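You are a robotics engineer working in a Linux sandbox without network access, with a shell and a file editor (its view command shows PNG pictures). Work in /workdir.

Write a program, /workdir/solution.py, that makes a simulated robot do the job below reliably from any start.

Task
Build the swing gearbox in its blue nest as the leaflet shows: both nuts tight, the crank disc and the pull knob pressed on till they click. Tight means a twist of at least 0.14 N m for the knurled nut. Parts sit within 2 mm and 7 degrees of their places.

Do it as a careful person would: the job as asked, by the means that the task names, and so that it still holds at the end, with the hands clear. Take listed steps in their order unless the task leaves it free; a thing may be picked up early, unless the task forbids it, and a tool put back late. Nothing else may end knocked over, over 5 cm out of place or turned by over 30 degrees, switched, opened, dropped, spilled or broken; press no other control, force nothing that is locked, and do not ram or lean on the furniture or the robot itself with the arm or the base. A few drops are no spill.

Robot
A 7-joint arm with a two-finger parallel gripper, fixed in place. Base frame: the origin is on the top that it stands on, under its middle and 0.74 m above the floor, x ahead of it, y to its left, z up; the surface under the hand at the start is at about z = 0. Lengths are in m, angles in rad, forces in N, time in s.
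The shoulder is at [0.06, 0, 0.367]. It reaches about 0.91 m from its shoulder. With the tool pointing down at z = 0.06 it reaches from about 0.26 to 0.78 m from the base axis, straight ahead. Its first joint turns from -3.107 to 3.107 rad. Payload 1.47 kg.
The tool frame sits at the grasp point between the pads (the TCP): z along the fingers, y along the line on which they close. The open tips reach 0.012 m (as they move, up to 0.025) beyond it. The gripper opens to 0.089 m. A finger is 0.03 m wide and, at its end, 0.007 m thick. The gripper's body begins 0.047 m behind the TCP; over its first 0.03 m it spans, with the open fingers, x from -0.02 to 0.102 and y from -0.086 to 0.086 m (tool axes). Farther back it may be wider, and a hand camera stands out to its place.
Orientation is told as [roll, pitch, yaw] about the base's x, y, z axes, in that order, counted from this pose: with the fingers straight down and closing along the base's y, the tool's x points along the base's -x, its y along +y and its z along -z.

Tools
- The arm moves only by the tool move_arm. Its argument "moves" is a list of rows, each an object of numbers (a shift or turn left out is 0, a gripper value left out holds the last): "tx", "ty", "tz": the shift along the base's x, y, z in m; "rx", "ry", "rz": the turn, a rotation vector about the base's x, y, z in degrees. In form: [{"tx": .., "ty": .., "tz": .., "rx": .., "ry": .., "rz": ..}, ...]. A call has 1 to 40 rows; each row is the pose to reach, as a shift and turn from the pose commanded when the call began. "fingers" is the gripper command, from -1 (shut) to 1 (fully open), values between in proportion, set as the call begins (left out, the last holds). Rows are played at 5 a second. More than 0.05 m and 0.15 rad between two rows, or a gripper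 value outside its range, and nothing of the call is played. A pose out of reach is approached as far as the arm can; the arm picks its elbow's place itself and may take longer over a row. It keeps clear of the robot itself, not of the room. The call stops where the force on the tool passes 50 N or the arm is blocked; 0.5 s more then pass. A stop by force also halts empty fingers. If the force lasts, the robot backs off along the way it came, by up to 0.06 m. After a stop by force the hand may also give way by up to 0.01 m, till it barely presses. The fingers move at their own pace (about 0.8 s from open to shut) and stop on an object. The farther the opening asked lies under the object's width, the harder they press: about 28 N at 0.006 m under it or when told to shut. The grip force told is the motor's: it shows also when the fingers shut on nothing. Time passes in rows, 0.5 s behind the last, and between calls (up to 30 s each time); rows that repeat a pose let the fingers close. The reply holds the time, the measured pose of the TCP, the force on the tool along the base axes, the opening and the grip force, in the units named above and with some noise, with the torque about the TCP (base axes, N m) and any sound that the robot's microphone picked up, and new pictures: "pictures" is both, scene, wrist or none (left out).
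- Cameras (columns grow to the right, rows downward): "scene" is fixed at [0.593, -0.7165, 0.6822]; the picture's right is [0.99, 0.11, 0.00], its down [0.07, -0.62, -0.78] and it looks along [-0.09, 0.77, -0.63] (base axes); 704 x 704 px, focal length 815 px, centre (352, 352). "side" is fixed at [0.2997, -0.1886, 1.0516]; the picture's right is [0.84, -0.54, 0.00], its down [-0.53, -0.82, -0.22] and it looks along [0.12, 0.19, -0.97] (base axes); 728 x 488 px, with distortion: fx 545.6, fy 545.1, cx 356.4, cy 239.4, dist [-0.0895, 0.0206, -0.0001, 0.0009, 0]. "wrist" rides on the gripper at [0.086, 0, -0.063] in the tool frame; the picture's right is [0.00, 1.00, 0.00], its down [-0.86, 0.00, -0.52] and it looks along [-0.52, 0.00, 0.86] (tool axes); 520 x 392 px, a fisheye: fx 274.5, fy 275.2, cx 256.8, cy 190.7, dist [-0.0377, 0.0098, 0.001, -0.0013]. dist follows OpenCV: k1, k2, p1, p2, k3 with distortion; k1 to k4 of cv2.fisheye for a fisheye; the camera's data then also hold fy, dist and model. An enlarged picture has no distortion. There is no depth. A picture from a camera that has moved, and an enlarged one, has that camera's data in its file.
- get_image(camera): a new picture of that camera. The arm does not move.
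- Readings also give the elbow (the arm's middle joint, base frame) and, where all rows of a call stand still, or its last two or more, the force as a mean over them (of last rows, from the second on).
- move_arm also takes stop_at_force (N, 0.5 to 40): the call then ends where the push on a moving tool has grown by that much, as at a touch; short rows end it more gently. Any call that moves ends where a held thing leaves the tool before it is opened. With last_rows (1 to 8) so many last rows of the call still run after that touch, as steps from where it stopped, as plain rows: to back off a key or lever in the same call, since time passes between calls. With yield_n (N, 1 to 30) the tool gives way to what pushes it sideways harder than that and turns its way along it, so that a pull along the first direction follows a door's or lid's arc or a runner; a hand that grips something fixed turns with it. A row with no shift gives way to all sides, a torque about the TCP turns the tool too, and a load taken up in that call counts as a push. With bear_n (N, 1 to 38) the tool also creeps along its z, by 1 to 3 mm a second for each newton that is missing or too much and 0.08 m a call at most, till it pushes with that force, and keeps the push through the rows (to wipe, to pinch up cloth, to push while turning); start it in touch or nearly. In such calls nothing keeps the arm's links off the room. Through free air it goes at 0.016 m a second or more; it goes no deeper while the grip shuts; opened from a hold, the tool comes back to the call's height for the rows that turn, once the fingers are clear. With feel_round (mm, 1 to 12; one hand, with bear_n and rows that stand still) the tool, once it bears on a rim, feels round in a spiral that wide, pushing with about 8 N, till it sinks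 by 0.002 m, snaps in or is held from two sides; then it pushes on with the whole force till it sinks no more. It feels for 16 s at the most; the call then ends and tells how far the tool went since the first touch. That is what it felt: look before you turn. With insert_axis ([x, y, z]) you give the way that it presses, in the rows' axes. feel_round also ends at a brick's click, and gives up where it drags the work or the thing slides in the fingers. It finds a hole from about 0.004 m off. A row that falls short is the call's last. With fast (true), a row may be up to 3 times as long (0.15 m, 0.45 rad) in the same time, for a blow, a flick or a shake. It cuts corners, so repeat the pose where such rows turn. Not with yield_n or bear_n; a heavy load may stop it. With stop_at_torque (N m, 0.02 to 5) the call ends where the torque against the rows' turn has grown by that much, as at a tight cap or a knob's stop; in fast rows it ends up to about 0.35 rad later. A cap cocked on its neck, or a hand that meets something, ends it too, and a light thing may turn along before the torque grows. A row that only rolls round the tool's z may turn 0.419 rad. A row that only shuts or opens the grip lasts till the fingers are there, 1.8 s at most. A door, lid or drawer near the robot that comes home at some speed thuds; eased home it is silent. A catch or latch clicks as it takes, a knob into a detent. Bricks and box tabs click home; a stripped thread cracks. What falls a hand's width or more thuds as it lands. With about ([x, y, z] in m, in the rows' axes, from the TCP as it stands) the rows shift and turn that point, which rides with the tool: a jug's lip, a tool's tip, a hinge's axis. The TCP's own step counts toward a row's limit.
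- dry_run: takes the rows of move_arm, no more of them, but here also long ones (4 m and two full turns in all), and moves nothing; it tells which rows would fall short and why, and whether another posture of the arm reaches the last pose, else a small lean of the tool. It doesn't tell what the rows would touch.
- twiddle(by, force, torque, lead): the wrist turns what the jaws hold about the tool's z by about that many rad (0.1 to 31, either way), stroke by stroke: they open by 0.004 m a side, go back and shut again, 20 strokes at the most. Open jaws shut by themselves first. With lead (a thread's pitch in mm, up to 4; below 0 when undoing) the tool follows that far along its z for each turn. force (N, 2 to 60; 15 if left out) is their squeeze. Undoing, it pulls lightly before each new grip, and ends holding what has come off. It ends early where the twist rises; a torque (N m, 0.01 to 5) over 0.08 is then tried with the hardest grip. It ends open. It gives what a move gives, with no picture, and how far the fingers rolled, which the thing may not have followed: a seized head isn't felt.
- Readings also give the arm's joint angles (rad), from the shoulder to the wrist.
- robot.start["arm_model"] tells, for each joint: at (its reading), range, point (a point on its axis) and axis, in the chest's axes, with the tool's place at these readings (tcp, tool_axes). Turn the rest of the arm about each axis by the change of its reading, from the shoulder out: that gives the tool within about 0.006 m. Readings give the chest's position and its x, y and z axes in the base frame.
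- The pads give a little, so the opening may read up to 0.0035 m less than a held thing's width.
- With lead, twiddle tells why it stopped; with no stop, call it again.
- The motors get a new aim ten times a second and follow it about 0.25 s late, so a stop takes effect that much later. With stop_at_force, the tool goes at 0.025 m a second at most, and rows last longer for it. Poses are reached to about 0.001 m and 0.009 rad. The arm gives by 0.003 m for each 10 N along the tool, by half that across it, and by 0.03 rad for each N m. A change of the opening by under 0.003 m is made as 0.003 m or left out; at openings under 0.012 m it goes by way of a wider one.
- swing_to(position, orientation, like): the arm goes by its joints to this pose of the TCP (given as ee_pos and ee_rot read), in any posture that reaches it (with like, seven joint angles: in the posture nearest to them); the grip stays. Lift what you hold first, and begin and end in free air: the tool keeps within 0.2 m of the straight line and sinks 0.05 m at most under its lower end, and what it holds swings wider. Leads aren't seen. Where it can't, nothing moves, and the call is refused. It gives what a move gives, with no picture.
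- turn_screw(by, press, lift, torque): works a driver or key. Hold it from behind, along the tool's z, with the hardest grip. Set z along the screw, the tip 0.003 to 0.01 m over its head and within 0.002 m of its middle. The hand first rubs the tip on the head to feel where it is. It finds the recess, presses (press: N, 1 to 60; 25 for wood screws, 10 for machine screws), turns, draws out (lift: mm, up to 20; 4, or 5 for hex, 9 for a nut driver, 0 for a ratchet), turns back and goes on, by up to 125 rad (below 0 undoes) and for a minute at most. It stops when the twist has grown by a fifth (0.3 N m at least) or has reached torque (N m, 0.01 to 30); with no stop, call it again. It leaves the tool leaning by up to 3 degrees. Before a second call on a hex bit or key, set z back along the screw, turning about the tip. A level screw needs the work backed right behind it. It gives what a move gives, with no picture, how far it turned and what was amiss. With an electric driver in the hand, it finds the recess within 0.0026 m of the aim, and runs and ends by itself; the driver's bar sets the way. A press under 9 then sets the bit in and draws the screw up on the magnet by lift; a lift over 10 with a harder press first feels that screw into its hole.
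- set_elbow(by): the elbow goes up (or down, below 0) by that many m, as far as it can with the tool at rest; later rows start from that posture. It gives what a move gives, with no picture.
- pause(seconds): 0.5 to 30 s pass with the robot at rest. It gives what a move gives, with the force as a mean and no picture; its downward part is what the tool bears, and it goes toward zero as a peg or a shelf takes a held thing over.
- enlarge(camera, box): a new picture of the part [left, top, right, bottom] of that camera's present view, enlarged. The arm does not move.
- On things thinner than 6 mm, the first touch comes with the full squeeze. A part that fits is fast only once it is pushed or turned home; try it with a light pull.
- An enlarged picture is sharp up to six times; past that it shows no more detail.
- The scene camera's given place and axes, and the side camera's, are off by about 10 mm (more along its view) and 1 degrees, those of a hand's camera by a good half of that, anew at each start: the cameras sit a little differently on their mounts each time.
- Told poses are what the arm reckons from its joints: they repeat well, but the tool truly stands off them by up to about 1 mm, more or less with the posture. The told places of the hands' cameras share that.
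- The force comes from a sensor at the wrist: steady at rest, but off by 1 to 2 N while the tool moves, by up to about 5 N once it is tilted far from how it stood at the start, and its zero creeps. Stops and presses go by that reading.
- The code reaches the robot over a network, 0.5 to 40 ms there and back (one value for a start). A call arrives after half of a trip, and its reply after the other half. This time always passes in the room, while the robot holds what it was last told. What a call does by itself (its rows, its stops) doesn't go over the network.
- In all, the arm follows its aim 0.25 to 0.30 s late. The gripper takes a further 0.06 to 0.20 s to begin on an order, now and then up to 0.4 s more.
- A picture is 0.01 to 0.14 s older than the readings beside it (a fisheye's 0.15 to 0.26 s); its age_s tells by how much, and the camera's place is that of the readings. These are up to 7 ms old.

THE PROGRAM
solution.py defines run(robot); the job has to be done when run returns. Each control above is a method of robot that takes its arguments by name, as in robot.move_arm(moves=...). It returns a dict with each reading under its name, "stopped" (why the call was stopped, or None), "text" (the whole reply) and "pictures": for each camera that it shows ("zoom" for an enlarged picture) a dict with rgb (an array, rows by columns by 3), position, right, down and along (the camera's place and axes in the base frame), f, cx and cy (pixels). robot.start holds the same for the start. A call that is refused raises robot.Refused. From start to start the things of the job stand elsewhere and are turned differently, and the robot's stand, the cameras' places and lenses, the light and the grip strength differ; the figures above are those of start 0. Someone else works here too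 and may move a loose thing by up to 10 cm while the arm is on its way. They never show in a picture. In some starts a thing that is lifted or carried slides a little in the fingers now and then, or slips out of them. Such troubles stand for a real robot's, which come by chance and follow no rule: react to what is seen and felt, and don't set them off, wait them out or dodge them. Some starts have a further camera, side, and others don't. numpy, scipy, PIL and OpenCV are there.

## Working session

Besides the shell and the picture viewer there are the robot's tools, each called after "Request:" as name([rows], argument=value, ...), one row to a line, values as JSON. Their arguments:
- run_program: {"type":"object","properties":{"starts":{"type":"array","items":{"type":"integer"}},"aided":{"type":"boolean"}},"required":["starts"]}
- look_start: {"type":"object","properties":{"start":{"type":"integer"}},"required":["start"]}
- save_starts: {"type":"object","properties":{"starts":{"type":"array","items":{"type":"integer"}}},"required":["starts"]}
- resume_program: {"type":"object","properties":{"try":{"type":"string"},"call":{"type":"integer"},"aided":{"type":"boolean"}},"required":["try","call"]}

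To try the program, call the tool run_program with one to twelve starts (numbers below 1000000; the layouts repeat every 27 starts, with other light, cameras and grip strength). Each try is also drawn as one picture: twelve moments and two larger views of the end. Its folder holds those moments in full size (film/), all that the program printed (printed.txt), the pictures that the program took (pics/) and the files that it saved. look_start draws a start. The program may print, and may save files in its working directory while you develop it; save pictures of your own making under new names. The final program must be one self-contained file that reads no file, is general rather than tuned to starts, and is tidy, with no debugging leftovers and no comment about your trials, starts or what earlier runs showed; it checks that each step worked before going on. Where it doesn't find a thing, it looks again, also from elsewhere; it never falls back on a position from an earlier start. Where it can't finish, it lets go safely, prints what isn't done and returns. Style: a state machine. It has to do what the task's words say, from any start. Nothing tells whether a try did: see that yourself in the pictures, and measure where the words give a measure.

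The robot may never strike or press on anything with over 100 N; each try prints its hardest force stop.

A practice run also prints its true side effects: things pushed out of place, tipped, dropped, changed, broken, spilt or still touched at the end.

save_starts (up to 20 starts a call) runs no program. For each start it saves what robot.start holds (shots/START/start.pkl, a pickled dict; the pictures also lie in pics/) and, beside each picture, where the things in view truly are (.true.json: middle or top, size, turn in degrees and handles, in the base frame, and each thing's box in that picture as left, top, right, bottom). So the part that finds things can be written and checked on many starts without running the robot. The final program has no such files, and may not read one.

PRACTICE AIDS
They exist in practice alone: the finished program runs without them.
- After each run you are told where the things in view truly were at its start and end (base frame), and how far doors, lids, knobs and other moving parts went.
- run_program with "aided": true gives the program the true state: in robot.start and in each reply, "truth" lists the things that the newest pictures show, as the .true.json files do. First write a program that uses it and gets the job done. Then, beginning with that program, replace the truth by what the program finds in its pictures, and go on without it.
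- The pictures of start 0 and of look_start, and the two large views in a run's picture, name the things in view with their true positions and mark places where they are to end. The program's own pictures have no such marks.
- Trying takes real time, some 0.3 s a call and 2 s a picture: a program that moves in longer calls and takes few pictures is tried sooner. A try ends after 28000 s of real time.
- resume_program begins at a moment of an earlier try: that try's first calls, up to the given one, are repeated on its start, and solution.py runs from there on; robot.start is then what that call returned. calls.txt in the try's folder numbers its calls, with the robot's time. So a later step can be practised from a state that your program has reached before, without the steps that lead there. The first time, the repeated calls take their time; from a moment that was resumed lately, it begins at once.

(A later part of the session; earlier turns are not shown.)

```bash
cd /workdir && ls && cat build.sh && wc -l src/* && cat src/a_geo.py src/b_models.py
```

```text
build.sh
dev
mont.py
pics
runs
shots
solution.py
src
start0
view
#!/bin/sh
cd /workdir
if [ -n "$1" ]; then cat src/[a-z]_*.py dev/wrap.py dev/$1.py > solution.py
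else cat src/[a-z]_*.py | grep -v '^ *debug(' > solution.py; fi
python -c "import ast;ast.parse(open('solution.py').read())" && wc -l solution.py
  208 src/a_geo.py
  204 src/b_models.py
  281 src/c_vis.py
  273 src/d_arm.py
   93 src/e_eyes.py
  174 src/f_bench.py
  118 src/g_plan.py
  433 src/h_job.py
 1784 total
"""Builds the swing gearbox in its nest.

A state machine (class Job) surveys the bench, then takes each part through
find -> pick -> carry -> seat -> fasten -> check. Things are measured by fitting
the edges of simple solid models to the hand camera's pictures.
Poses are 4 x 4 matrices in the base frame; shapes are written in mm.
"""
import copy
import itertools
from dataclasses import dataclass, field

import cv2
import numpy as np
from scipy.optimize import least_squares, linprog
from scipy.spatial.transform import Rotation

MM = 1e-3
DEG = np.pi / 180
X, Y, Z = np.eye(3)
DOWN = np.diag([-1.0, 1.0, -1.0, 1.0])
SHOULDER = np.array([0.06, 0.0, 0.367])
FULL_OPENING = 0.089


# ---------------------------------------------------------------- geometry

def wrap(angle):
    return (angle + np.pi) % (2 * np.pi) - np.pi


def unit(v):
    return v / np.maximum(np.linalg.norm(v, axis=-1, keepdims=True), 1e-12)


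def pose(at=(0, 0, 0), turn=(0, 0, 0)):
    """The pose with this position and this rotation vector."""
    T = np.eye(4)
    T[:3, :3] = cv2.Rodrigues(np.array(turn, float))[0]
    T[:3, 3] = at
    return T


def frame(x, y, z, at):
    T = np.eye(4)
    T[:3] = np.column_stack([x, y, z, at])
    return T


def flat(x, y, z=0.0, yaw=0.0):
    return pose((x, y, z), (0, 0, yaw))


def along(axis, at):
    """A pose whose z is this axis, by the least turn from upright."""
    hinge = np.cross(Z, axis)
    hinge = unit(hinge) if np.linalg.norm(hinge) > 1e-6 else X
    return pose(at, hinge * angle_between(Z, axis))


def inverse(T):
    return np.linalg.inv(T)


def apply(T, points):
    return np.asarray(points) @ T[:3, :3].T + T[:3, 3]


def shifted(T, by):
    return pose(by) @ T


def turned(T, turn, about=None):
    """T, turned by a rotation vector in the base's axes about a point (its own origin)."""
    about = T[:3, 3] if about is None else about
    return pose(about, turn) @ pose(-about) @ T


def turn_between(A, B):
    return Rotation.from_matrix(B[:3, :3] @ A[:3, :3].T).as_rotvec()


def angle_between(a, b):
    return np.arctan2(np.linalg.norm(np.cross(a, b)), np.dot(a, b))


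def twist_between(A, B):
    return np.linalg.norm(turn_between(A, B))


def gap_between(A, B):
    return np.linalg.norm(A[:3, 3] - B[:3, 3])


def yaw_of(T):
    return np.arctan2(T[1, 0], T[0, 0])


def outward(point):
    """The level direction from the robot's column to a point."""
    return unit((point - SHOULDER) * [1, 1, 0])


def piece(z0, z1, r=0.0, top=None, size=None, at=(0, 0), hole=False, crisp=True):
    """An upright cylinder or cone (radius r to top), or a box (size) with corners of radius r.

    Only the edges of crisp pieces are looked for in pictures.
    """
    core = (0, 0) if size is None else np.array(size) / 2 - r
    return np.r_[np.r_[at, core, r, r if top is None else top, z0, z1] * MM, hole, crisp]


class Shape:
    """A rigid thing: the union of its pieces, less those that are holes."""

    def __init__(self, *pieces):
        self.pieces = np.array(pieces)
        self.hole, self.crisp = self.pieces[:, 8:].T > 0
        rims = [[self.rim(p, p[4], p[6]), self.rim(p, p[5], p[7])] for p in self.pieces]
        self.hulls = [np.vstack([low[0], high[0]]) for (low, high), p in zip(rims, self.pieces) if not p[8]]
        self.rim_points, self.rim_tangents = map(np.vstack, zip(*itertools.chain(*itertools.compress(rims, self.crisp))))
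        self.points = np.vstack(self.hulls)
        self.low, self.high = self.points.min(0), self.points.max(0)
        self.middle = (self.low + self.high) / 2
        self.radius = np.linalg.norm(self.points - self.middle, axis=1).max()

    @staticmethod
    def rim(p, r, z):
        """Points and tangents round a piece's outline."""
        step = max(1.2 * MM, (4 * (p[2] + p[3]) + 2 * np.pi * r) / 130)
        points, tangents = [], []
        for k, sign in enumerate([(1, 1), (-1, 1), (-1, -1), (1, -1)]):
            corner = np.r_[p[:2] + p[2:4] * sign, z]
            count = max(3, round(np.pi / 2 * r / step)) if r > 0 else 0
            for a in (k + (np.arange(count) + 0.5) / max(count, 1)) * np.pi / 2:
                points.append(corner + r * np.array([np.cos(a), np.sin(a), 0]))
                tangents.append([-np.sin(a), np.cos(a), 0])
            a = (k + 1) * np.pi / 2
            normal, tangent = np.array([np.cos(a), np.sin(a), 0]), np.array([-np.sin(a), np.cos(a), 0])
            length = 2 * p[2 + k % 2]
            for s in np.linspace(0, length, int(np.ceil(length / step)) + 1)[:-1]:
                points.append(corner + r * normal + s * tangent)
                tangents.append(tangent)
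        return np.array(points), np.array(tangents)

    def distance(self, points):
        """Signed distance from points, in the shape's axes, to its surface."""
        x, y, z = np.moveaxis(np.asarray(points, np.float32), -1, 0)
        solid, hollow = np.full(x.shape, 9.0, np.float32), -9.0
        for cx, cy, hx, hy, r0, r1, z0, z1, hole, _ in self.pieces.tolist():
            dx, dy = np.abs(x - cx) - hx, np.abs(y - cy) - hy
            side = np.hypot(np.maximum(dx, 0), np.maximum(dy, 0)) + np.minimum(np.maximum(dx, dy), 0) - r0
            if r1 != r0:
                side -= (r1 - r0) * np.clip((z - z0) / (z1 - z0), 0, 1)
            if hole:
                hollow = np.maximum(hollow, -np.maximum(side, z0 - z))
                continue
            end = np.maximum(z0 - z, z - z1)
            outside = np.hypot(np.maximum(side, 0), np.maximum(end, 0))
            solid = np.minimum(solid, outside + np.minimum(np.maximum(side, end), 0))
        return np.maximum(solid, hollow)

    def edges(self, eye):
        """Points and tangents of the rims and of the upright outlines seen from an eye."""
        points, tangents = [self.rim_points], [self.rim_tangents]
        for p in self.pieces[self.crisp & ~self.hole]:
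            s = np.linspace(0, 1, int(np.clip((p[7] - p[6]) / MM, 1, 14)) + 2)[1:-1, None]
            for sign in np.array([(1, 1), (-1, 1), (-1, -1), (1, -1)]):
                corner = p[:2] + p[2:4] * sign
                sight = eye[:2] - corner
                spread = np.arccos(min(1.0, p[4] / max(np.linalg.norm(sight), 1e-9)))
                for a in np.arctan2(sight[1], sight[0]) + np.array([-spread, spread])[:1 + (p[4] > 0)]:
                    normal = np.array([np.cos(a), np.sin(a)])
                    if p[4] == 0 or np.all(normal * sign > 0):
                        low, high = np.r_[corner + p[4] * normal, p[6]], np.r_[corner + p[5] * normal, p[7]]
                        points.append(low + s * (high - low))
                        tangents.append(np.tile(unit(high - low), (len(s), 1)))
        return np.vstack(points), np.vstack(tangents)

    def hides(self, points, eye, slack):
        """Which points have the shape, grown by slack, between them and the eye."""
        way = eye - points
        length = np.linalg.norm(way, axis=1)
        way = way / length[:, None] + 1e-9
        a, b = (self.low - slack - points) / way, (self.high + slack - points) / way
        enter, leave = np.maximum(np.minimum(a, b).max(1), 0), np.minimum(np.maximum(a, b).min(1), length)
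        hidden = leave > enter
        steps = np.r_[np.geomspace(0.004, 0.12, 9), np.linspace(0.16, 0.98, 17)]
        t = enter[hidden, None] + (leave - enter)[hidden, None] * steps
        hidden[hidden] = (self.distance(points[hidden, None] + t[..., None] * way[hidden, None]) < slack).any(1)
        return hidden


@dataclass
class Body:
    """A shape at a pose."""
    shape: Shape
    pose: np.ndarray

    def distance(self, points):
        return self.shape.distance(apply(inverse(self.pose), points))

    @property
    def middle(self):
        return apply(self.pose, self.shape.middle)

    @property
    def points(self):
        return apply(self.pose, self.shape.points)


# ---------------------------------------------------------------- the things

# The plate's frame: origin on the bench under its middle, x along it away from the worm.
PINS = {'white': (-26, 0), 'idler': (0, 0), 'crank': (26, 0)}
STUDS = [(-9, -21.5), (47, 19)]
CRADLE_X, PLATE_TOP, PIN_TOP, STUD_TOP, COVER_TOP = -44.8, 14, 29.2, 47, 39

NEST = Shape(piece(0, 7.6, size=(171.4, 85.7)), piece(7.6, 15.95, size=(140.4, 82.5)),
             piece(8, 15.95, size=(118.5, 60.4), hole=True))
PLATE = Shape(piece(8, PLATE_TOP, 5.8, size=(115.6, 57.5)),
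              *[p for at in PINS.values() for p in (piece(PLATE_TOP, PIN_TOP - 1, 2, at=at),
                                                    piece(PIN_TOP - 1, PIN_TOP, 2, top=1, at=at))],
              *[p for at in STUDS for p in (piece(PLATE_TOP, STUD_TOP - 1, 2.45, at=at),
                                            piece(STUD_TOP - 1, STUD_TOP, 2.45, top=1.45, at=at))],
              *[piece(PLATE_TOP, 25.4, size=(12.8, 4), at=(CRADLE_X, y)) for y in (-14.8, 14.8)],
              *[piece(25.4, 32.4, size=(3, 4), at=(CRADLE_X + x, y)) for x in (-4.9, 4.9) for y in (-14.8, 14.8)])
RACKS = Shape(piece(0, 6, size=(180, 52), at=(-220, 50)), piece(0, 6, size=(48, 52), at=(-170, -60)),
              *[piece(6, 21, 2, at=(-220 + x, 50)) for x in (-57, 0, 57)],
              *[piece(6, 24, size=(12.8, 4), at=(-170, -60 + y)) for y in (-14.8, 14.8)])
WORKSPACE = Shape(piece(-80, 0, size=(124, 66)))
THREAD_PITCH = 0.8
TORQUE = 0.19                                   # N m, with a margin over the 0.14 that makes a nut tight
# The leaflet's frame: origin in the middle of its foot, y towards its back, where the bench ends.
LEAFLET = Body(Shape(piece(-2, 0, size=(420, 297), at=(0, 148.5))), pose(turn=X * 63.2 * DEG))
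LEAFLET_BACK = Shape(piece(0, 4, size=(420, 193), at=(0, 96.5)), piece(0, 200, size=(300, 80), at=(0, 150)),
                     piece(0, 700, size=(1200, 100), at=(0, 270)))
ROBOT = [Body(Shape(piece(55, 100, size=(274, 344), at=(0, 50)), piece(0, 60, 100)), pose()),
         Body(Shape(piece(100, 112, 63, at=(60, 0)), piece(100, 430, 50, at=(60, 0))), pose()),
         Body(Shape(piece(100, 1200, 30, at=(-105, 168))), pose())]

WORM = Shape(piece(-20.4, -11, 2.4), piece(11, 20.4, 2.4), piece(-12.2, 12.2, 4.2, crisp=False))
CRANK = Shape(piece(0.2, 4.7, 18.9), piece(4.7, 17.8, 5.95), piece(17.8, 25.4, 4.5), piece(25.4, 33.2, 3),
              piece(33.2, 34, 3, top=2.3))
IDLER = Shape(piece(0.2, 7, 8.4), piece(7, 9.9, 17.95), piece(9.9, 19, 5.85), piece(15, 19, 2.1, hole=True))
WHITE = Shape(piece(0.2, 11.5, 8.4), piece(11.5, 18, 14.05), piece(18, 25.5, 4.5), piece(25.5, 35.3, 3),
              piece(35.3, 36.1, 3, top=2.3))
COVER = Shape(piece(0, 25, 6.2, size=(116, 58)), piece(25, 26.4, size=(12, 24), at=(-47, 0)),
              *[piece(22.5, 25, 4.9, at=PINS[name], hole=True) for name in ('white', 'crank')],
              *[piece(22.5, 25, 2.8, at=at, hole=True) for at in STUDS])
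LABEL = Body(Shape(COVER.pieces[1]), pose(PLATE_TOP * MM * Z))       # the cover's red label, in the plate's frame
NUT = Shape(piece(0.1, 3.3, 5.5), piece(3.3, 12, 8.35), piece(0, 12, 2.8, hole=True))
KNOB = Shape(piece(0.2, 10, 6), piece(10, 18, 9.5), piece(18, 20, 9.5, top=7.5))
DISC = Shape(piece(0.2, 9.5, 12.5), piece(9.5, 11, 12.5, top=11), piece(11, 18, 2, at=(8, 0)))


def fingertip(opening):
    """How far the fingertips reach beyond the tool's origin."""
    return np.sqrt(0.055 ** 2 - (opening / 2 - 0.009) ** 2) - 0.0299


def fingers_shape(opening):
    """The ends of the fingers, exactly enough to measure by, in the tool's frame."""
    half, tip = opening / 2 / MM, fingertip(opening) / MM - 1.2
    return Shape(*[piece(tip - length, tip, size=(29.1, thick), at=(0, side * (half + out)))
                   for side in (-1, 1) for length, thick, out in [(15, 4.8, 5.2), (40, 2.8, 1.4)]])


def hand_shape(opening):
    """The parts of the hand that can hide things from its camera, in the tool's frame."""
    half, tip = opening / 2 / MM, fingertip(opening) / MM
    pieces = [piece(-110, -47, size=(42, 104))]
    for side in (-1, 1):
        pieces += [piece(tip - 17, tip - 1, size=(32, 7), at=(0, side * (half + 3.5))),
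                   piece(tip - 50, tip - 17, size=(32, 13), at=(0, side * (half + 6.5))),
                   piece(tip - 66, tip - 48, size=(38, 26), at=(0, side * (half + 15))),
                   piece(tip - 95, tip - 64, size=(38, 42), at=(0, side * (half + 22)))]
    return Shape(*pieces)


def hand_balls(opening):
    """Balls (x, y, z, radius) that cover the hand, in the tool's frame."""
    half, tip = opening / 2 / MM, fingertip(opening) / MM
    balls = [(x, side * (half + out), tip, 0) for x in (-14.5, 14.5) for side in (-1, 1) for out in (0, 7)]
    for back, out, radius, xs in [(3.5, 3.5, 3.5, (-12, -8, -4, 0, 4, 8, 12)), (10, 3.5, 3.5, (-12.5, -6, 0, 6, 12.5)),
                                  (22, 6, 6, (-11, -4, 4, 11)), (34, 6, 6, (-11, 0, 11)), (46, 7, 7, (-10, 10)),
                                  (58, 15, 13, (-7, 7)), (74, 28, 14, (-6, 6))]:
        balls += [(x, side * (half + out), tip - back, radius) for x in xs for side in (-1, 1)]
    balls += [(0, y, -69, 23) for y in (-28, 0, 28)] + [(0, y, -100, 37) for y in (-20, 20)]
    balls += [(0, 0, -140, 48), (0, 0, -175, 57), (0, 0, -215, 50), (87, 0, -66, 23), (60, 0, -95, 14),
              (-47, 0, -93, 26), (-47, 0, -122, 26)]
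    return np.array(balls) * MM


def room(tools, opening, bodies, floor=-1.0, load=None):
    """The least gap between the hand with its load, at each pose, and these bodies or a level floor."""
    tools, balls = np.asarray(tools), hand_balls(opening)
    if load is not None:
        points = load.points[::max(1, len(load.points) // 50)]
        balls = np.vstack([balls, np.c_[points, np.zeros(len(points))]])
    centres = balls[:, :3] @ tools[:, :3, :3].transpose(0, 2, 1) + tools[:, None, :3, 3]
    gaps = centres[..., 2] - floor
    for body in bodies:
        gaps = np.minimum(gaps, body.distance(centres))
    return (gaps - balls[:, 3]).min(1)


@dataclass
class Grip:
    """A way to hold a part. The point pinched and the tool's pose are in the part's frame."""
    width: float
    middle: np.ndarray
    tool: np.ndarray
    pitch: float
    cost: float


PITCHES = (0, 3, 8, 14, 22, 32, 45, 60, 75, 90, 105, 120, 135)


def grips(shape, width, height, length, reach, cost=0.0, turn=(0, 0, 0), pitches=PITCHES):
    """The grips that pinch a part along an upright line of this length, with the tips about reach past its middle."""
    middle, tip = pose(height * MM * Z, turn), fingertip(width * MM)
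    line = apply(middle, np.outer(np.linspace(-0.5, 0.5, 21) * length * MM, Z))
    wider = [Body(Shape(p), pose()) for p in shape.pieces if p[4] > (width / 2 + 0.5) * MM]
    found = []
    for pitch, slide, share in itertools.product({s * p for p in pitches for s in (1, -1)}, (0, -6, 6, -11, 11),
                                                 (1, 0.55, 0.1)):
        tool = middle @ pose(turn=Y * pitch * DEG) @ DOWN @ pose((slide * MM, 0, share * reach * MM - tip))
        x, _, z = apply(inverse(tool), line).T
        covered = np.mean((np.abs(x) < 14 * MM) & (z < tip - 0.5 * MM))
        if covered > max(0.4, 3.2 / length) and room([tool], width * MM, wider)[0] > MM:
            found.append(Grip(width * MM, middle[:3, 3], tool, abs(pitch) * DEG,
                              cost + 4 * (1 - covered) + 0.5 * (1 - share) + 0.05 * abs(slide) + 0.03 * abs(pitch)))
    return found


SPINS = np.array([flat(0, 0, 0, a * DEG) for a in range(0, 360, 10)])


@dataclass
class Kind:
    """A kind of part. From above it shows its colour at the height face, over this outline (a diameter, or sides)."""
    name: str
    shape: Shape
    colour: str
    face: float
    outline: tuple
    grips: list
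    falls: tuple = ()                           # the tilts at which it can lie when it has fallen over
    symmetry: np.ndarray = field(default_factory=SPINS.copy)        # the turns that leave it the same to grip
    mark: tuple = ()                            # points that are redder (1) or less red (-1) than the rest
    rest: tuple = (0, 0, 0)                     # how it is turned when it lies as it should
    shiny: bool = False                         # whether highlights would pass for its edges

    def lying(self, place, tilt=0.0):
        """The part at rest on a level surface, with its middle over a place."""
        body = Body(self.shape, pose(turn=Y * tilt * DEG) @ pose(turn=self.rest))
        return Body(self.shape, place @ shifted(body.pose, -np.r_[body.middle[:2], body.points[:, 2].min()]))

    def tilt(self, T):
        """How far a pose is tilted from the way the part should lie."""
        return abs(angle_between(T[:3, 2], Z) - np.linalg.norm(self.rest))

    def misturn(self, a, b=0):
        """The demerit of seating the part in the symmetric turn a when its mark asks for the turn b."""
        angle = abs(wrap((a - b) * 2 * np.pi / len(self.symmetry))) if self.mark else 0.0
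        return 0.15 * angle / DEG if angle < 25 * DEG else np.inf


WORM_KIND = Kind('steel worm', WORM, 'grey', 4, (42, 8),
                 grips(WORM, 42, 0, 5, 3, turn=X * 90 * DEG, pitches=(0,))
                 + grips(WORM, 8.4, 0, 12, 3, pitches=(90, 80, 70, 60)),
                 symmetry=np.vstack([SPINS, SPINS @ pose(turn=X * np.pi)]), rest=Y * 90 * DEG, shiny=True)
CRANK_KIND = Kind('black crank gear', CRANK, 'black', 4, (38,),
                  grips(CRANK, 11.9, 11.4, 12, 4.9) + grips(CRANK, 38.6, 2.7, 4.6, 1.5, cost=3), (119,))
IDLER_KIND = Kind('yellow idler gear', IDLER, 'yellow', 9, (36,),
                  grips(IDLER, 12, 14.7, 8, 3.4) + grips(IDLER, 36.7, 8.2, 3.5, 4, cost=3), (32, 144, 180))
WHITE_KIND = Kind('white gear', WHITE, 'white', 16, (28,),
                  grips(WHITE, 9, 22, 7, 2.4) + grips(WHITE, 28.7, 14.7, 6.5, 4, cost=3), (28, 122))
COVER_KIND = Kind('cover', COVER, 'grey', 14, (122, 66), grips(COVER, 58, 17, 16, 8), (180,),
                  symmetry=SPINS[::18], mark=(1, [(-47, y, 26.4) for y in (-8, 0, 8)]))
NUT_KIND = Kind('knurled nut', NUT, 'yellow', 8, (17,), grips(NUT, 16.7, 8, 8, 3.5, pitches=(1.5, *PITCHES)),
                (90, 180))
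KNOB_KIND = Kind('pull knob', KNOB, 'blue', 15, (20,), grips(KNOB, 19, 14, 8, 5), (70, 90, 180))
DISC_KIND = Kind('crank disc', DISC, 'red', 7, (25,), grips(DISC, 25, 5.5, 8, 3.3), (90, 155),
                 mark=(-1, [(8, y, z) for y in (-1, 0, 1) for z in (12, 14.5, 17)]))


@dataclass
class Step:
    """One step of the leaflet. Heights are in mm above the part's seat."""
    kind: Kind
    seat: np.ndarray                            # its pose in the plate's frame
    entry: float                                # where it first meets what it goes on
    landing: float = 0.0                        # where it comes to rest before it is fastened
    fastening: str = ''
    slack: float = 3.0                          # how far above its landing it may stop and yet be in
    centring: bool = False                      # whether it must draw the plate to the nest's middle to clear the rim


def seat_at(place, height, turn=(0, 0, 0)):
    return pose(np.r_[place, height] * MM, turn)


STEPS = [Step(WORM_KIND, seat_at((CRADLE_X, 0), 28.2, X * 90 * DEG), 8.5),
         Step(CRANK_KIND, seat_at(PINS['crank'], PLATE_TOP), 15.5),
         Step(IDLER_KIND, seat_at(PINS['idler'], PLATE_TOP), 15.5),
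         Step(WHITE_KIND, seat_at(PINS['white'], PLATE_TOP), 15.5),
         Step(COVER_KIND, seat_at((0, 0), PLATE_TOP), 14, slack=1.7, centring=True),
         *[Step(NUT_KIND, seat_at(stud, COVER_TOP), 8, 4.7, 'screw', slack=1.7) for stud in STUDS],
         Step(KNOB_KIND, seat_at(PINS['white'], 42), 8.5, 1, 'press'),
         Step(DISC_KIND, seat_at(PINS['crank'], 40.2), 8.3, 1, 'press')]
```

```bash
cd /workdir && cat src/c_vis.py src/d_arm.py
```

```text
# ---------------------------------------------------------------- pictures

@dataclass
class Patch:
    """A patch of colour: its place (x along its length), size, pixels, and how much mat lies round it."""
    pose: np.ndarray
    length: float
    width: float
    area: np.ndarray
    on_mat: float


class View:
    """One picture, its camera, and its colours as they compare with the bench's mat."""

    def __init__(self, picture, mat=None):
        self.rgb = picture['rgb']
        self.size = np.array(self.rgb.shape[1::-1])
        self.told = self.eye = frame(picture['right'], picture['down'], picture['along'], picture['position'])
        self.focal = np.array([picture['f'], picture.get('fy', picture['f'])])
        self.centre = np.array([picture['cx'], picture['cy']])
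        self.fisheye, self.dist = picture.get('model') == 'fisheye', picture.get('dist', (0, 0))
        self.hand = []
        self.smooth = cv2.GaussianBlur(self.rgb.astype(np.float32), (0, 0), 0.9)
        red, green, blue = np.moveaxis(np.log(self.smooth + 6), -1, 0)
        tint = np.dstack([red - green, blue - green, green])
        greenish = (red - green < -0.3) & (blue < green) & (green > 3.4)
        self.mat = np.median(tint[greenish], 0) if greenish.mean() > 0.02 or mat is None else mat
        self.tint = tint - self.mat

    def bend(self, r):
        """The distance from the picture's centre, over the focal length, for a ray of slope r."""
        r = np.arctan(r) if self.fisheye else r
        return r * (1 + self.dist[0] * r ** 2 + self.dist[1] * r ** 4)

    def pixels(self, points):
        """The pixels of points given in the camera's frame."""
        slope = points[..., :2] / np.maximum(points[..., 2:], 1e-4)
        r = np.linalg.norm(slope, axis=-1, keepdims=True) + 1e-12
        return self.centre + self.focal * slope * self.bend(r) / r

    def project(self, points):
        return self.pixels(apply(inverse(self.eye), points))

    def ground(self, pixels, height=0.0):
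        """Where the rays of these pixels meet a level plane."""
        bent = (np.asarray(pixels, float) - self.centre) / self.focal
        radius = np.linalg.norm(bent, axis=-1, keepdims=True) + 1e-12
        slopes = np.tan(np.linspace(0, 1.4 if self.fisheye else 1.1, 400))
        slope = bent / radius * np.interp(radius, self.bend(slopes), slopes)
        rays = np.concatenate([slope, np.ones_like(radius)], -1) @ self.eye[:3, :3].T
        return self.eye[:3, 3] + rays * (height - self.eye[2, 3]) / np.minimum(rays[..., 2:], -1e-3)

    def inside(self, pixels, border=2):
        return np.all((pixels > border) & (pixels < self.size - 1 - border), -1)

    def scale(self, point):
        """Pixels to the metre at a point."""
        return self.focal[0] / max(apply(inverse(self.eye), point)[2], 0.01)

    def hidden(self, points, bodies):
        hidden = np.zeros(len(points), bool)
        for body in bodies + self.hand:
            T = inverse(body.pose)
            slack = 0.8 * MM if any(body is hand for hand in self.hand) else -0.2 * MM
            hidden |= body.shape.hides(apply(T, points), apply(T, self.eye[:3, 3]), slack)
        return hidden

    def mask(self, colour):
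        """The pixels of a named colour."""
        red, blue, light = np.moveaxis(self.tint, -1, 0)
        neutral = (red > 0.27) & (red < 0.85) & (blue > -0.12) & (blue < 0.42)
        if colour == 'mat':
            return (red < 0.27) & (np.abs(blue - 0.3 * red) < 0.17)
        if colour == 'blue':
            return (blue > 0.45) & (red < 0.45)
        if colour == 'red':
            return (red > 0.95) & (blue > -0.3)
        if colour == 'yellow':
            return blue < -0.35
        if colour == 'black':
            return neutral & (light < -0.6)
        if colour == 'cream':
            return (red > 0.2) & (red < 0.75) & (blue > -0.2) & (blue < 0.11)
        if colour == 'white':
            return neutral & (light > -0.2)
        return neutral

    def silhouette(self, mask):
        """The view with no other edges than those of a mask."""
        view = copy.copy(self)
        view.smooth = cv2.GaussianBlur(np.dstack([np.float32(mask) * 100] * 3), (0, 0), 1.5)
        return view

    def outline(self, body):
        """The pixels that a body covers."""
        mask = np.zeros(self.rgb.shape[:2], np.uint8)
        T, border = inverse(self.eye) @ body.pose, np.float32([(0, 0), (1, 0), (1, 1), (0, 1)] * self.size)
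        for hull in body.shape.hulls:
            points = apply(T, hull)
            points = points[points[:, 2] > 0.01]
            if len(points) > 2:
                area, shown = cv2.intersectConvexConvex(cv2.convexHull(np.float32(self.pixels(points))), border)
                if area > 0:
                    cv2.fillConvexPoly(mask, np.int32(shown * 8), 1, shift=3)
        return mask > 0

    def clear(self, bodies=()):
        """The pixels that neither the hand nor any of these bodies covers."""
        covered = np.zeros(self.rgb.shape[:2], np.uint8)
        for body in [*self.hand, *bodies]:
            covered |= self.outline(body)
        return cv2.dilate(covered, np.ones((7, 7))) == 0

    def sample(self, image, points):
        """An image's values at the pixels of some points; 0 outside the picture."""
        pixels = self.project(points)
        column, row = np.moveaxis(np.clip(np.rint(pixels), 0, self.size - 1).astype(int), -1, 0)
        return image[row, column] * self.inside(pixels, 0)

    def patches(self, mask, height, closing=1):
        """The connected patches of a mask, as they would lie on a level plane."""
        mask = cv2.morphologyEx(np.uint8(mask), cv2.MORPH_CLOSE, np.ones((2 * closing + 1,) * 2))
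        mat = self.mask('mat')
        found = []
        for contour in cv2.findContours(mask, cv2.RETR_EXTERNAL, cv2.CHAIN_APPROX_NONE)[0]:
            if len(contour) < 8:
                continue
            border = np.float32(self.ground(contour[:, 0], height)[:, :2] / MM)
            (x, y), sides, angle = cv2.minAreaRect(border)
            area = cv2.drawContours(np.zeros_like(mask), [contour], 0, 1, -1)
            ring = cv2.dilate(area, np.ones((11, 11))) > cv2.dilate(area, np.ones((5, 5)))
            found.append(Patch(flat(x * MM, y * MM, height, (angle + 90 * (sides[1] > sides[0])) * DEG),
                               max(sides) * MM, min(sides) * MM, area > 0, mat[ring].mean() if ring.any() else 0.0))
        return found

    def contrasts(self, pixels, normals, width, run):
        """Colour steps along each normal, averaged over a run of edge: their strengths and offsets."""
        offsets = np.arange(-width - 2, width + 3)
        across = pixels[:, None] + offsets[:, None] * normals[:, None]
        tangents = normals[:, None, ::-1] * [1, -1]
        profile = np.mean([cv2.remap(self.smooth, np.float32(across + s * run * tangents), None, cv2.INTER_LINEAR,
                                     borderMode=cv2.BORDER_REPLICATE) for s in np.linspace(-1, 1, 7)], 0)
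        change = profile[:, 2:] - profile[:, :-2]
        step = np.sqrt((change ** 2).mean(2) + 4 * change.var(2))
        before, here, after = step[:, :-2], step[:, 1:-1], step[:, 2:]
        contrast = here / (profile[:, 2:-2].mean(2) + 40)
        strength = ((here >= before) & (here > after)) * contrast ** 2 / (contrast ** 2 + 0.05 ** 2)
        shift = np.clip((after - before) / (2 * (2 * here - before - after) + 1e-6), -0.5, 0.5)
        return strength, offsets[2:-2] + shift


class Edges:
    """The visible edges of a body in a view, and how they move with the unknowns of a fit."""

    def __init__(self, view, body, blockers, places):
        eye = inverse(places[0])[:3, 3]
        points, tangents = body.shape.edges(eye)
        pixels = view.pixels(apply(places[0], points))
        keep = view.inside(pixels) & (apply(places[0], points)[:, 2] > 0.01)
        keep[keep] = ~view.hidden(apply(body.pose, points[keep]),
                                  [body] + [b for b in blockers if b.shape is not body.shape])
        points, tangents, self.pixels = points[keep], tangents[keep], pixels[keep]
        self.normals = unit(view.pixels(apply(places[0], points + 1e-4 * tangents)) - self.pixels)[:, ::-1] * [1, -1]
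        self.motion = np.stack([((view.pixels(apply(T, points)) - self.pixels) * self.normals).sum(1)
                                for T in places[1:]], 1)
        self.view, self.scale = view, view.scale(body.middle)
        self.noise = np.full(len(points), np.hypot(0.6, 0.12 * MM * self.scale))

    def measure(self, width):
        return self.view.contrasts(self.pixels, self.normals, width, max(1.5, 0.9 * MM * self.scale))


def fit(scene, spread, blockers=()):
    """Finds the unknowns x for which the edges of scene(x) lie on edges in the pictures.

    scene(x) lists (view, camera pose, body); spread is how far from 0 each unknown may well be.
    Gives x and the share of the edges that were found.
    """
    spread = np.asarray(spread, float)
    random, u, support = np.random.default_rng(0), np.zeros(len(spread)), 0.0
    for reach in (1.0, 0.2, 0.0):
        trials = [scene((u + d) * spread) for d in np.vstack([0 * u, 0.02 * np.eye(len(u))])]
        groups = [Edges(sights[0][0], sights[0][2], list(blockers), [inverse(eye) @ b.pose for _, eye, b in sights])
                  for sights in zip(*trials)]
        groups = [g for g in groups if len(g.pixels) > 5]
        if not groups:
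            return u * spread, 0.0
        J = np.vstack([g.motion for g in groups]) / 0.02
        noise = np.concatenate([g.noise for g in groups])
        weight = np.concatenate([np.full(len(g.noise), min(1, 60 / len(g.noise))) for g in groups])
        sway = reach * np.linalg.norm(J, axis=1)
        width = int(np.clip(2.5 * np.percentile(sway, 90) + 3 * noise.max(), 4, 90))
        strength, offset = map(np.vstack, zip(*[g.measure(width) for g in groups]))
        blur = np.maximum(noise, 0.12 * sway)
        starts = [0 * u]
        if reach:
            sigma = float(np.median(blur))
            table = np.minimum(cv2.GaussianBlur(np.float32(strength), (2 * int(3 * sigma) + 1, 1), sigma) * 2.5 * sigma, 1)
            tries = reach * random.normal(size=(2000, len(u))) * random.uniform(0.3, 1.3, (2000, 1))
            some = slice(None, None, 1 + len(J) // 500)
            column = np.clip(np.rint(tries @ J[some].T).astype(int) + width, 0, 2 * width)
            merit = table[some][np.arange(column.shape[1]), column] @ weight[some]
            starts += list(tries[np.argsort(-merit)[:4]])
        results = []
        for d in starts:
            for sigma in np.linspace(1.5 * blur, noise, 8):
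                error = offset - (J @ d)[:, None]
                likely = strength ** 2 * np.exp(-0.5 * (error / sigma[:, None]) ** 2)
                total = likely.sum(1) + 1e-9
                w = weight * total / (total + 0.15) / sigma ** 2
                pull = J.T @ (w * (likely * error).sum(1) / total) - (u + d)
                d = d + np.linalg.solve(J.T @ (w[:, None] * J) + np.eye(len(u)), pull)
            found = (strength * np.exp(-0.5 * ((offset - (J @ d)[:, None]) / (1.5 * noise[:, None])) ** 2)).max(1)
            results.append((found @ weight - 0.25 * (u + d) @ (u + d), found @ weight / weight.sum(), d))
        _, support, d = max(results, key=lambda result: result[0])
        u = u + d
    return u * spread, support


def fit_body(body, views, shift, turn=(0, 0, 0), blockers=(), axes=np.eye(3)):
    """Fits a body's pose, free to shift along and to turn about the given axes by about so much.

    The pose is as the last view has it; the cameras of the others may be a little off against that.
    """
    def moved(x):
        return Body(body.shape, shifted(turned(body.pose, axes @ x[3:6], body.middle), axes @ x[:3]))

    def scene(x):
        trial, drifts = moved(x), np.r_[x[6:], 0, 0, 0].reshape(-1, 3)
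        return [(view, shifted(view.eye, drift), trial) for view, drift in zip(views, drifts)]

    x, support = fit(scene, np.r_[shift, turn, [0.4 * MM] * 3 * (len(views) - 1)], blockers)
    return moved(x), support


def by_mark(kind, body, views):
    """The body, turned about its axis so that its mark is where the views show it."""
    if not kind.mark:
        return body
    sign, points = kind.mark
    poses = body.pose @ kind.symmetry
    redness = [sum(view.sample(view.tint[..., 0], apply(T, np.array(points) * MM)).mean() for view in views)
               for T in poses]
    return Body(body.shape, poses[np.argmax(sign * np.array(redness))])


def find_nest(views):
    """The pose of the blue patch most like the nest, but for half a turn; or None."""
    found = []
    for view in views:
        for patch in view.patches(view.mask('blue'), 10 * MM):
            misfit = abs(np.log(patch.length / 0.175 + 1e-9)) + abs(np.log(patch.width / 0.09 + 1e-9))
            if misfit < 0.8 and patch.on_mat > 0.3 and np.linalg.norm((patch.pose[:3, 3] - SHOULDER)[:2]) < 0.85:
                found.append((misfit - 0.3 * patch.on_mat, shifted(patch.pose, -10 * MM * Z)))
    return min(found, key=lambda item: item[0])[1] if found else None


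def find_leaflet(views, nest):
    """The leaflet's pose, from the line where its paper meets the mat behind the nest; or None."""
    xs = np.linspace(-205, 205, 28)
    paper = [(x, 6, 6) for x in xs] + [(x, 6, 6) for x in (-205, -198, 198, 205) for _ in range(3)]
    mat = [(x, -8, 0) for x in xs] + [(x, 2, 0) for x in (-222, -215, 215, 222) for _ in range(3)]
    points, sign = np.array(paper + mat) * MM, np.repeat([1, -1], len(paper))
    images = [cv2.blur(np.float32(1 - 2 * view.mask('mat')) * view.clear(ROBOT), (3, 3)) for view in views]
    random, best, spread = np.random.default_rng(0), np.array([0, 0.17, 0]), np.array([0.2, 0.1, 0.22])
    for count in (5000, 1200, 500):
        x, y, yaw = (best + spread * random.uniform(-1, 1, (count, 3))).T[..., None]
        at = apply(nest, np.stack([x + np.cos(yaw) * points[:, 0] - np.sin(yaw) * points[:, 1],
                                   y + np.sin(yaw) * points[:, 0] + np.cos(yaw) * points[:, 1],
                                   0 * x + points[:, 2]], -1))
        seen = np.clip(sum(view.sample(image, at) for view, image in zip(views, images)), -1, 1)
        merit = (seen * sign).mean(1)
        best, spread = np.c_[x, y, yaw][merit.argmax()], spread * [0.35, 0.15, 0.2]
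    if merit.max() < 0.6:
        return None
    board = Body(LEAFLET.shape, nest @ flat(best[0], best[1], 0, best[2]) @ LEAFLET.pose)
    board, _ = fit_body(board, views, (4 * MM, 2 * MM, 0.1 * MM), (0, 0, 0.7 * DEG), ROBOT, nest[:3, :3])
    return board.pose @ inverse(LEAFLET.pose)


# ---------------------------------------------------------------- the arm

class Chain:
    """The arm's kinematics, for many postures at once."""

    FLIP = 2.65                                 # the fifth joint with the wrist flipped, for near work

    def __init__(self, start):
        model, chest = start['arm_model'], np.array(start['chest position'])
        self.zero = np.array(model['at'])
        self.points = np.array(model['point']) + chest
        self.axes = unit(np.array(model['axis']))
        self.tool = frame(*model['tool_axes'], model['tcp'] + chest)
        self.low, self.high = np.array(model['range']).T
        self.low[3] = 0.33                      # the elbow stays on this side of straight
        self.twists = np.zeros((7, 4, 4))
        for twist, point, axis in zip(self.twists, self.points, self.axes):
            twist[:3, :3] = np.cross(np.eye(3), axis)
            twist[:3, 3] = np.cross(point, axis)

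    def forward(self, q):
        """The tool's poses, and a point and the direction of each joint's axis."""
        T = np.tile(np.eye(4), (len(q), 1, 1))
        points, axes = [], []
        for i, twist in enumerate(self.twists):
            points.append(T[:, :3, :3] @ self.points[i] + T[:, :3, 3])
            axes.append(T[:, :3, :3] @ self.axes[i])
            a = (q[:, i] - self.zero[i])[:, None, None]
            T = T @ (np.eye(4) + np.sin(a) * twist + (1 - np.cos(a)) * twist @ twist)
        return T @ self.tool, np.stack(points, 1), np.stack(axes, 1)

    def postures(self, tools):
        """The ways to reach tool poses, with the wrist plain or flipped: the pose's index, joints, strain."""
        tools = np.asarray(tools)
        bearing = np.arctan2(tools[:, 1, 3], tools[:, 0, 3] - SHOULDER[0])
        upright = Rotation.from_rotvec(np.cross(-tools[:, :3, 2], Z)).apply(tools[:, :3, 0])
        roll = bearing - np.arctan2(upright[:, 1], upright[:, 0])
        seeds = []
        for flip, bend in [(0, 0.8), (self.FLIP, -0.5), (-self.FLIP, -0.5)]:
            seeds.append(np.tile([0, 0.3, 0, 2.1, flip, bend, 0], (len(tools), 1)))
            seeds[-1][:, 0], seeds[-1][:, 6] = bearing, wrap(roll - flip)
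        index = np.tile(np.arange(len(tools)), 3)
        q, strain = self.solve(tools[index], np.vstack(seeds))
        found = np.isfinite(strain)
        return index[found], q[found], strain[found]

    def solve(self, tools, seeds):
        """Joint angles for tool poses, near the seeds, and their strain (infinite if out of reach)."""
        tools = np.asarray(tools)
        q = seeds + np.zeros((len(tools), 7))
        margin = np.array([0.2, 0.2, 0.2, 0.2, 0.2, 0.2, 0.25])
        weight = np.array([0, 0, 0.4, 0, 0.2, 0, 0])
        flipped = np.abs(q[:, 4]) > np.pi / 2
        easy = np.outer(flipped * np.sign(q[:, 4]) * self.FLIP, np.arange(7) == 4)
        for _ in range(30):
            T, points, axes = self.forward(q)
            miss = np.hstack([400 * (tools[:, :3, 3] - T[:, :3, 3]),
                              50 * np.cross(T[:, :3, :3], tools[:, :3, :3], axis=1).sum(2)])
            J = np.concatenate([400 * np.cross(axes, T[:, None, :3, 3] - points), 100 * axes], 2)
            excess = q - np.clip(q, self.low + margin, self.high - margin)
            stiffness = weight + 0.05 + 150 * (excess != 0)
            step = np.linalg.solve(J @ J.transpose(0, 2, 1) + stiffness[:, None] * np.eye(7),
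                                   J @ miss[..., None] - (weight * (q - easy) + 150 * excess)[..., None])[..., 0]
            q = q + step * np.minimum(1, 0.25 / (np.abs(step).max(1, keepdims=True) + 1e-9))
            if np.abs(step).max() < 2e-3:
                break
        strain = (3 * weight * (q - easy) ** 2 + 150 * excess ** 2).sum(1) + 0.3 * flipped
        strain += 3 * np.maximum(0.9 - q[:, 3], 0) ** 2 + 10 * np.maximum(q[:, 3] - 2.8, 0) ** 2
        reached = (np.linalg.norm(miss, axis=1) < 0.5) & (np.abs(q[:, 2]) < 0.9)
        reached &= np.all((q > self.low + 0.08) & (q < self.high - 0.08), 1)
        return q, np.where(reached, strain, np.inf)

    def link_balls(self, q):
        """Centres and radii of balls that cover the forearm and the wrist."""
        points = self.forward(q)[1]
        forearm = [points[:, 3] + s * (points[:, 4] - points[:, 3]) for s in np.linspace(0, 0.8, 5)]
        return np.stack(forearm + [points[:, 4], points[:, 6]], 1), np.array([0.06] * 5 + [0.07, 0.055])


def effort(start, end):
    """How much of a way it is from one posture to another; a flip of the wrist counts extra."""
    return 0.45 * np.abs(end - start).max(-1) + 3 * (np.abs(end[..., 4] - start[..., 4]) > 1.5)


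class Trouble(Exception):
    """A step that did not work; the state machine decides what follows."""


class Arm:
    """Moves the hand, clear of what is known to stand about."""

    CLUTTER = 0.040                             # no loose part stands higher
    MARGIN = 0.015
    UNKNOWN = 0.285                             # nor does the leaflet
    STRIDE = np.array([1.5, 1.2, 0.8, 1.5, 0.55, 1.2, 5.0])     # how far each joint turns in one swing

    def __init__(self, robot):
        self.robot = robot
        self.chain = Chain(robot.start)
        self.floor = self.UNKNOWN               # the height that the hand stays over in free air
        self.furniture = []                     # bodies that the whole arm keeps clear of
        self.work = []                          # bodies that the hand only passes over
        self.load = None                        # the held body, in the tool's frame
        self.pinched = None                     # the width of what the fingers squeeze
        self.clicked = False                    # whether a click has been heard since this was last cleared
        self.read(robot.start)

    def read(self, reply, aimed=None):
        """Takes in a reply. The pose aimed at, which the next rows count from, holds if the tool is about there."""
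        self.tool = pose(reply['ee_pos'], Rotation.from_euler('xyz', reply['ee_rot']).as_rotvec()) @ DOWN
        there = aimed is not None and gap_between(aimed, self.tool) < 1.8 * MM and twist_between(aimed, self.tool) < DEG
        self.aimed = aimed if there else self.tool
        self.q = np.array(reply['joint angles'])
        self.opening = reply['opening']
        self.clicked |= any(sound in str(reply.get('heard')) for sound in ('snap', 'click'))
        self.still = False
        return reply

    def rest(self):
        """Lets the arm come to rest, as a picture is older than the readings beside it."""
        if not self.still:
            self.read(self.robot.pause(seconds=0.5), self.aimed)
            self.still = True

    def play(self, tools, **options):
        """Plays rows through these poses."""
        rows = [dict(zip(('tx', 'ty', 'tz', 'rx', 'ry', 'rz'),
                         np.r_[T[:3, 3] - self.aimed[:3, 3], turn_between(self.aimed, T) / DEG].tolist()))
                for T in tools]
        if 'opening' in options:
            options['fingers'] = float(np.clip(2 * options.pop('opening') / FULL_OPENING - 1, -1, 1))
        return self.read(self.robot.move_arm(moves=rows, **options), None if 'bear_n' in options else tools[-1])

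    def line(self, goal, step=0.03, **options):
        """Goes straight to a pose. Tells why it was stopped, if it was."""
        start = self.aimed
        turn, shift = turn_between(start, goal), goal[:3, 3] - start[:3, 3]
        count = int(np.clip(np.ceil(max(np.linalg.norm(shift) / step, np.linalg.norm(turn) / 0.14)), 1, 40))
        stopped = self.play([shifted(turned(start, s * turn), s * shift) for s in np.arange(1, count + 1) / count],
                            **options)['stopped']
        if stopped and 'on the row' in stopped:
            share = (self.tool[:3, 3] - start[:3, 3]) @ shift / max(shift @ shift, 1e-9)
            self.aimed = shifted(turned(start, np.clip(share, 0, 1) * turn), share * shift)
        return stopped

    def stay(self, rows, **options):
        return self.play([self.aimed] * rows, **options)

    def open_to(self, opening):
        self.pinched = None
        if abs(opening - self.opening) > 2 * MM:
            self.stay(1, opening=opening)

    def pinch(self, width):
        """Squeezes something of this width. Tells whether it is there."""
        self.pinched = width
        self.stay(1, opening=width - 8 * MM)
        return -4 * MM < self.opening - width < 2 * MM

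    def release(self):
        self.load = None
        if self.pinched:
            self.open_to(self.opening + 8 * MM)

    def feel_to(self, goal, near, step=0.005, forces=(3.5, 3.5)):
        """Goes straight for a pose till it meets something; after a stop farther off than near it tries again."""
        for force in forces:
            stopped = self.line(goal, step, stop_at_force=force)
            if not stopped or gap_between(self.tool, goal) < near or self.dropped():
                break
        return stopped

    def dropped(self):
        return self.load is not None and self.opening < self.pinched - 5 * MM

    def rise(self, direction=Z):
        """Draws the hand back into free air. A held thing that resists is let go."""
        for _ in range(3):
            goal = self.cleared([self.aimed], direction, self.opening, self.load)[0]
            if gap_between(self.aimed, goal) < 1.5 * MM:
                break
            stopped = self.line(goal, 0.012, **({} if self.load is None else {'stop_at_force': 12}))
            if stopped and self.load is not None and not self.dropped():
                self.release()
                raise Trouble('the part would not come up')

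    def cleared(self, tools, backs, opening, load):
        """These poses, each drawn back along its direction till the hand and its load are in free air."""
        tools = np.array(tools)
        for _ in range(40):
            lack = 5 * MM - room(tools, opening, self.work, self.floor, load)
            if lack.max() < 0.5 * MM:
                break
            tools[:, :3, 3] += backs * np.maximum(lack, 0)[:, None]
        return tools

    def arm_room(self, q):
        centres, radii = self.chain.link_balls(q)
        gaps = centres[..., 2] - self.floor
        for body in self.furniture + ROBOT[::2]:
            gaps = np.minimum(gaps, body.distance(centres))
        return (gaps - radii).min(1)

    def free_room(self, q, opening):
        """The gap in free air at each posture; over the bench a small one counts as enough."""
        tools = self.chain.forward(q)[0]
        low = room(tools, opening, self.work, self.floor, self.load) + self.MARGIN - 3 * MM
        beside = room(tools, opening, self.furniture + ROBOT, load=self.load)
        return np.minimum.reduce([low, beside, self.arm_room(q)])

    def route(self, start, end):
        """Postures to swing through from start to end, or None."""
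        needed = min(self.MARGIN, *self.free_room(np.array([start, end]), self.opening) - 2 * MM)
        for vias in self.detours(start, end):
            stops = np.array([start, *vias, end])
            legs = np.linspace(stops[:-1], stops[1:], 48, axis=1)
            tips = [self.chain.forward(leg)[0][:, :3, 3] for leg in legs]
            direct = all(np.linalg.norm(p - np.linspace(p[0], p[-1], len(p)), axis=1).max() < 0.16
                         and p[:, 2].min() > min(p[0, 2], p[-1, 2]) - 0.035 for p in tips)
            if direct and self.free_room(np.vstack(legs), self.opening).min() >= needed:
                return stops[1:]
        return None

    def detours(self, start, end):
        """Ever wider ways between two postures, as lists of postures on the way."""
        yield []
        for rise, shares in [(0.015, [0.5]), (0.04, [0.5]), (0.03, [0.3, 0.7]), (0.09, [0.5]), (0.05, [0, 0.5, 1]),
                             (0.12, [0.1, 0.5, 0.9]), (0.2, [0, 0.5, 1]), (0.3, [0, 0.5, 1])]:
            share = np.array(shares)[:, None]
            seeds = start + share * (end - start)
            tools = self.chain.forward(seeds)[0]
            ends = self.chain.forward(np.array([start, end]))[0][:, 2, 3]
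            tools[:, 2, 3] = ends[0] + share[:, 0] * (ends[1] - ends[0]) + rise
            for out in (0, 0.06, -0.06, -0.15):
                vias, strain = self.chain.solve([shifted(T, out * outward(T[:3, 3])) for T in tools], seeds)
                if np.isfinite(strain).all():
                    yield vias

    def travel(self, goal, q):
        """Goes through free air to a pose, in the posture q. Tells whether there was a way."""
        near = np.abs(q - self.q).max() < 0.35 and gap_between(self.tool, goal) < 0.02
        stops = np.array([q]) if near else self.route(self.q, q)
        if stops is None:
            return False
        stops = np.vstack([np.linspace(a, b, 2 + int(np.max(np.abs(b - a) / self.STRIDE)))[1:]
                           for a, b in zip([self.q, *stops], stops)])
        for tool, like in zip([*self.chain.forward(stops)[0][:-1], goal], stops):
            orientation = Rotation.from_matrix((tool @ DOWN)[:3, :3]).as_euler('xyz')
            try:
                reply = self.robot.swing_to(position=tool[:3, 3].tolist(), orientation=orientation.tolist(),
                                            like=like.tolist())
            except self.robot.Refused:
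                return False
            if self.read(reply, tool)['stopped']:
                raise Trouble('stopped on the way: ' + reply['stopped'])
        return gap_between(self.tool, goal) < 5 * MM

    def take(self, ways):
        """Travels to the start of the best of these ways that it can get to; gives that way, or None."""
        for way in sorted(ways, key=lambda way: way.cost + 0.3 * effort(self.q, way.q))[:6]:
            if self.travel(way.before, way.q):
                return way
        return None

    def reach_best(self, tools, costs):
        """Travels to the cheapest of these poses that is free and in reach. Tells whether there was a way."""
        tools = np.asarray(tools)
        index, q, strain = self.chain.postures(tools)
        costs = np.asarray(costs)[index] + strain + effort(self.q, q)
        costs[self.free_room(q, self.opening) < 0.8 * self.MARGIN] = np.inf
        return any(np.isfinite(costs[i]) and self.travel(tools[index[i]], q[i]) for i in np.argsort(costs)[:8])
```

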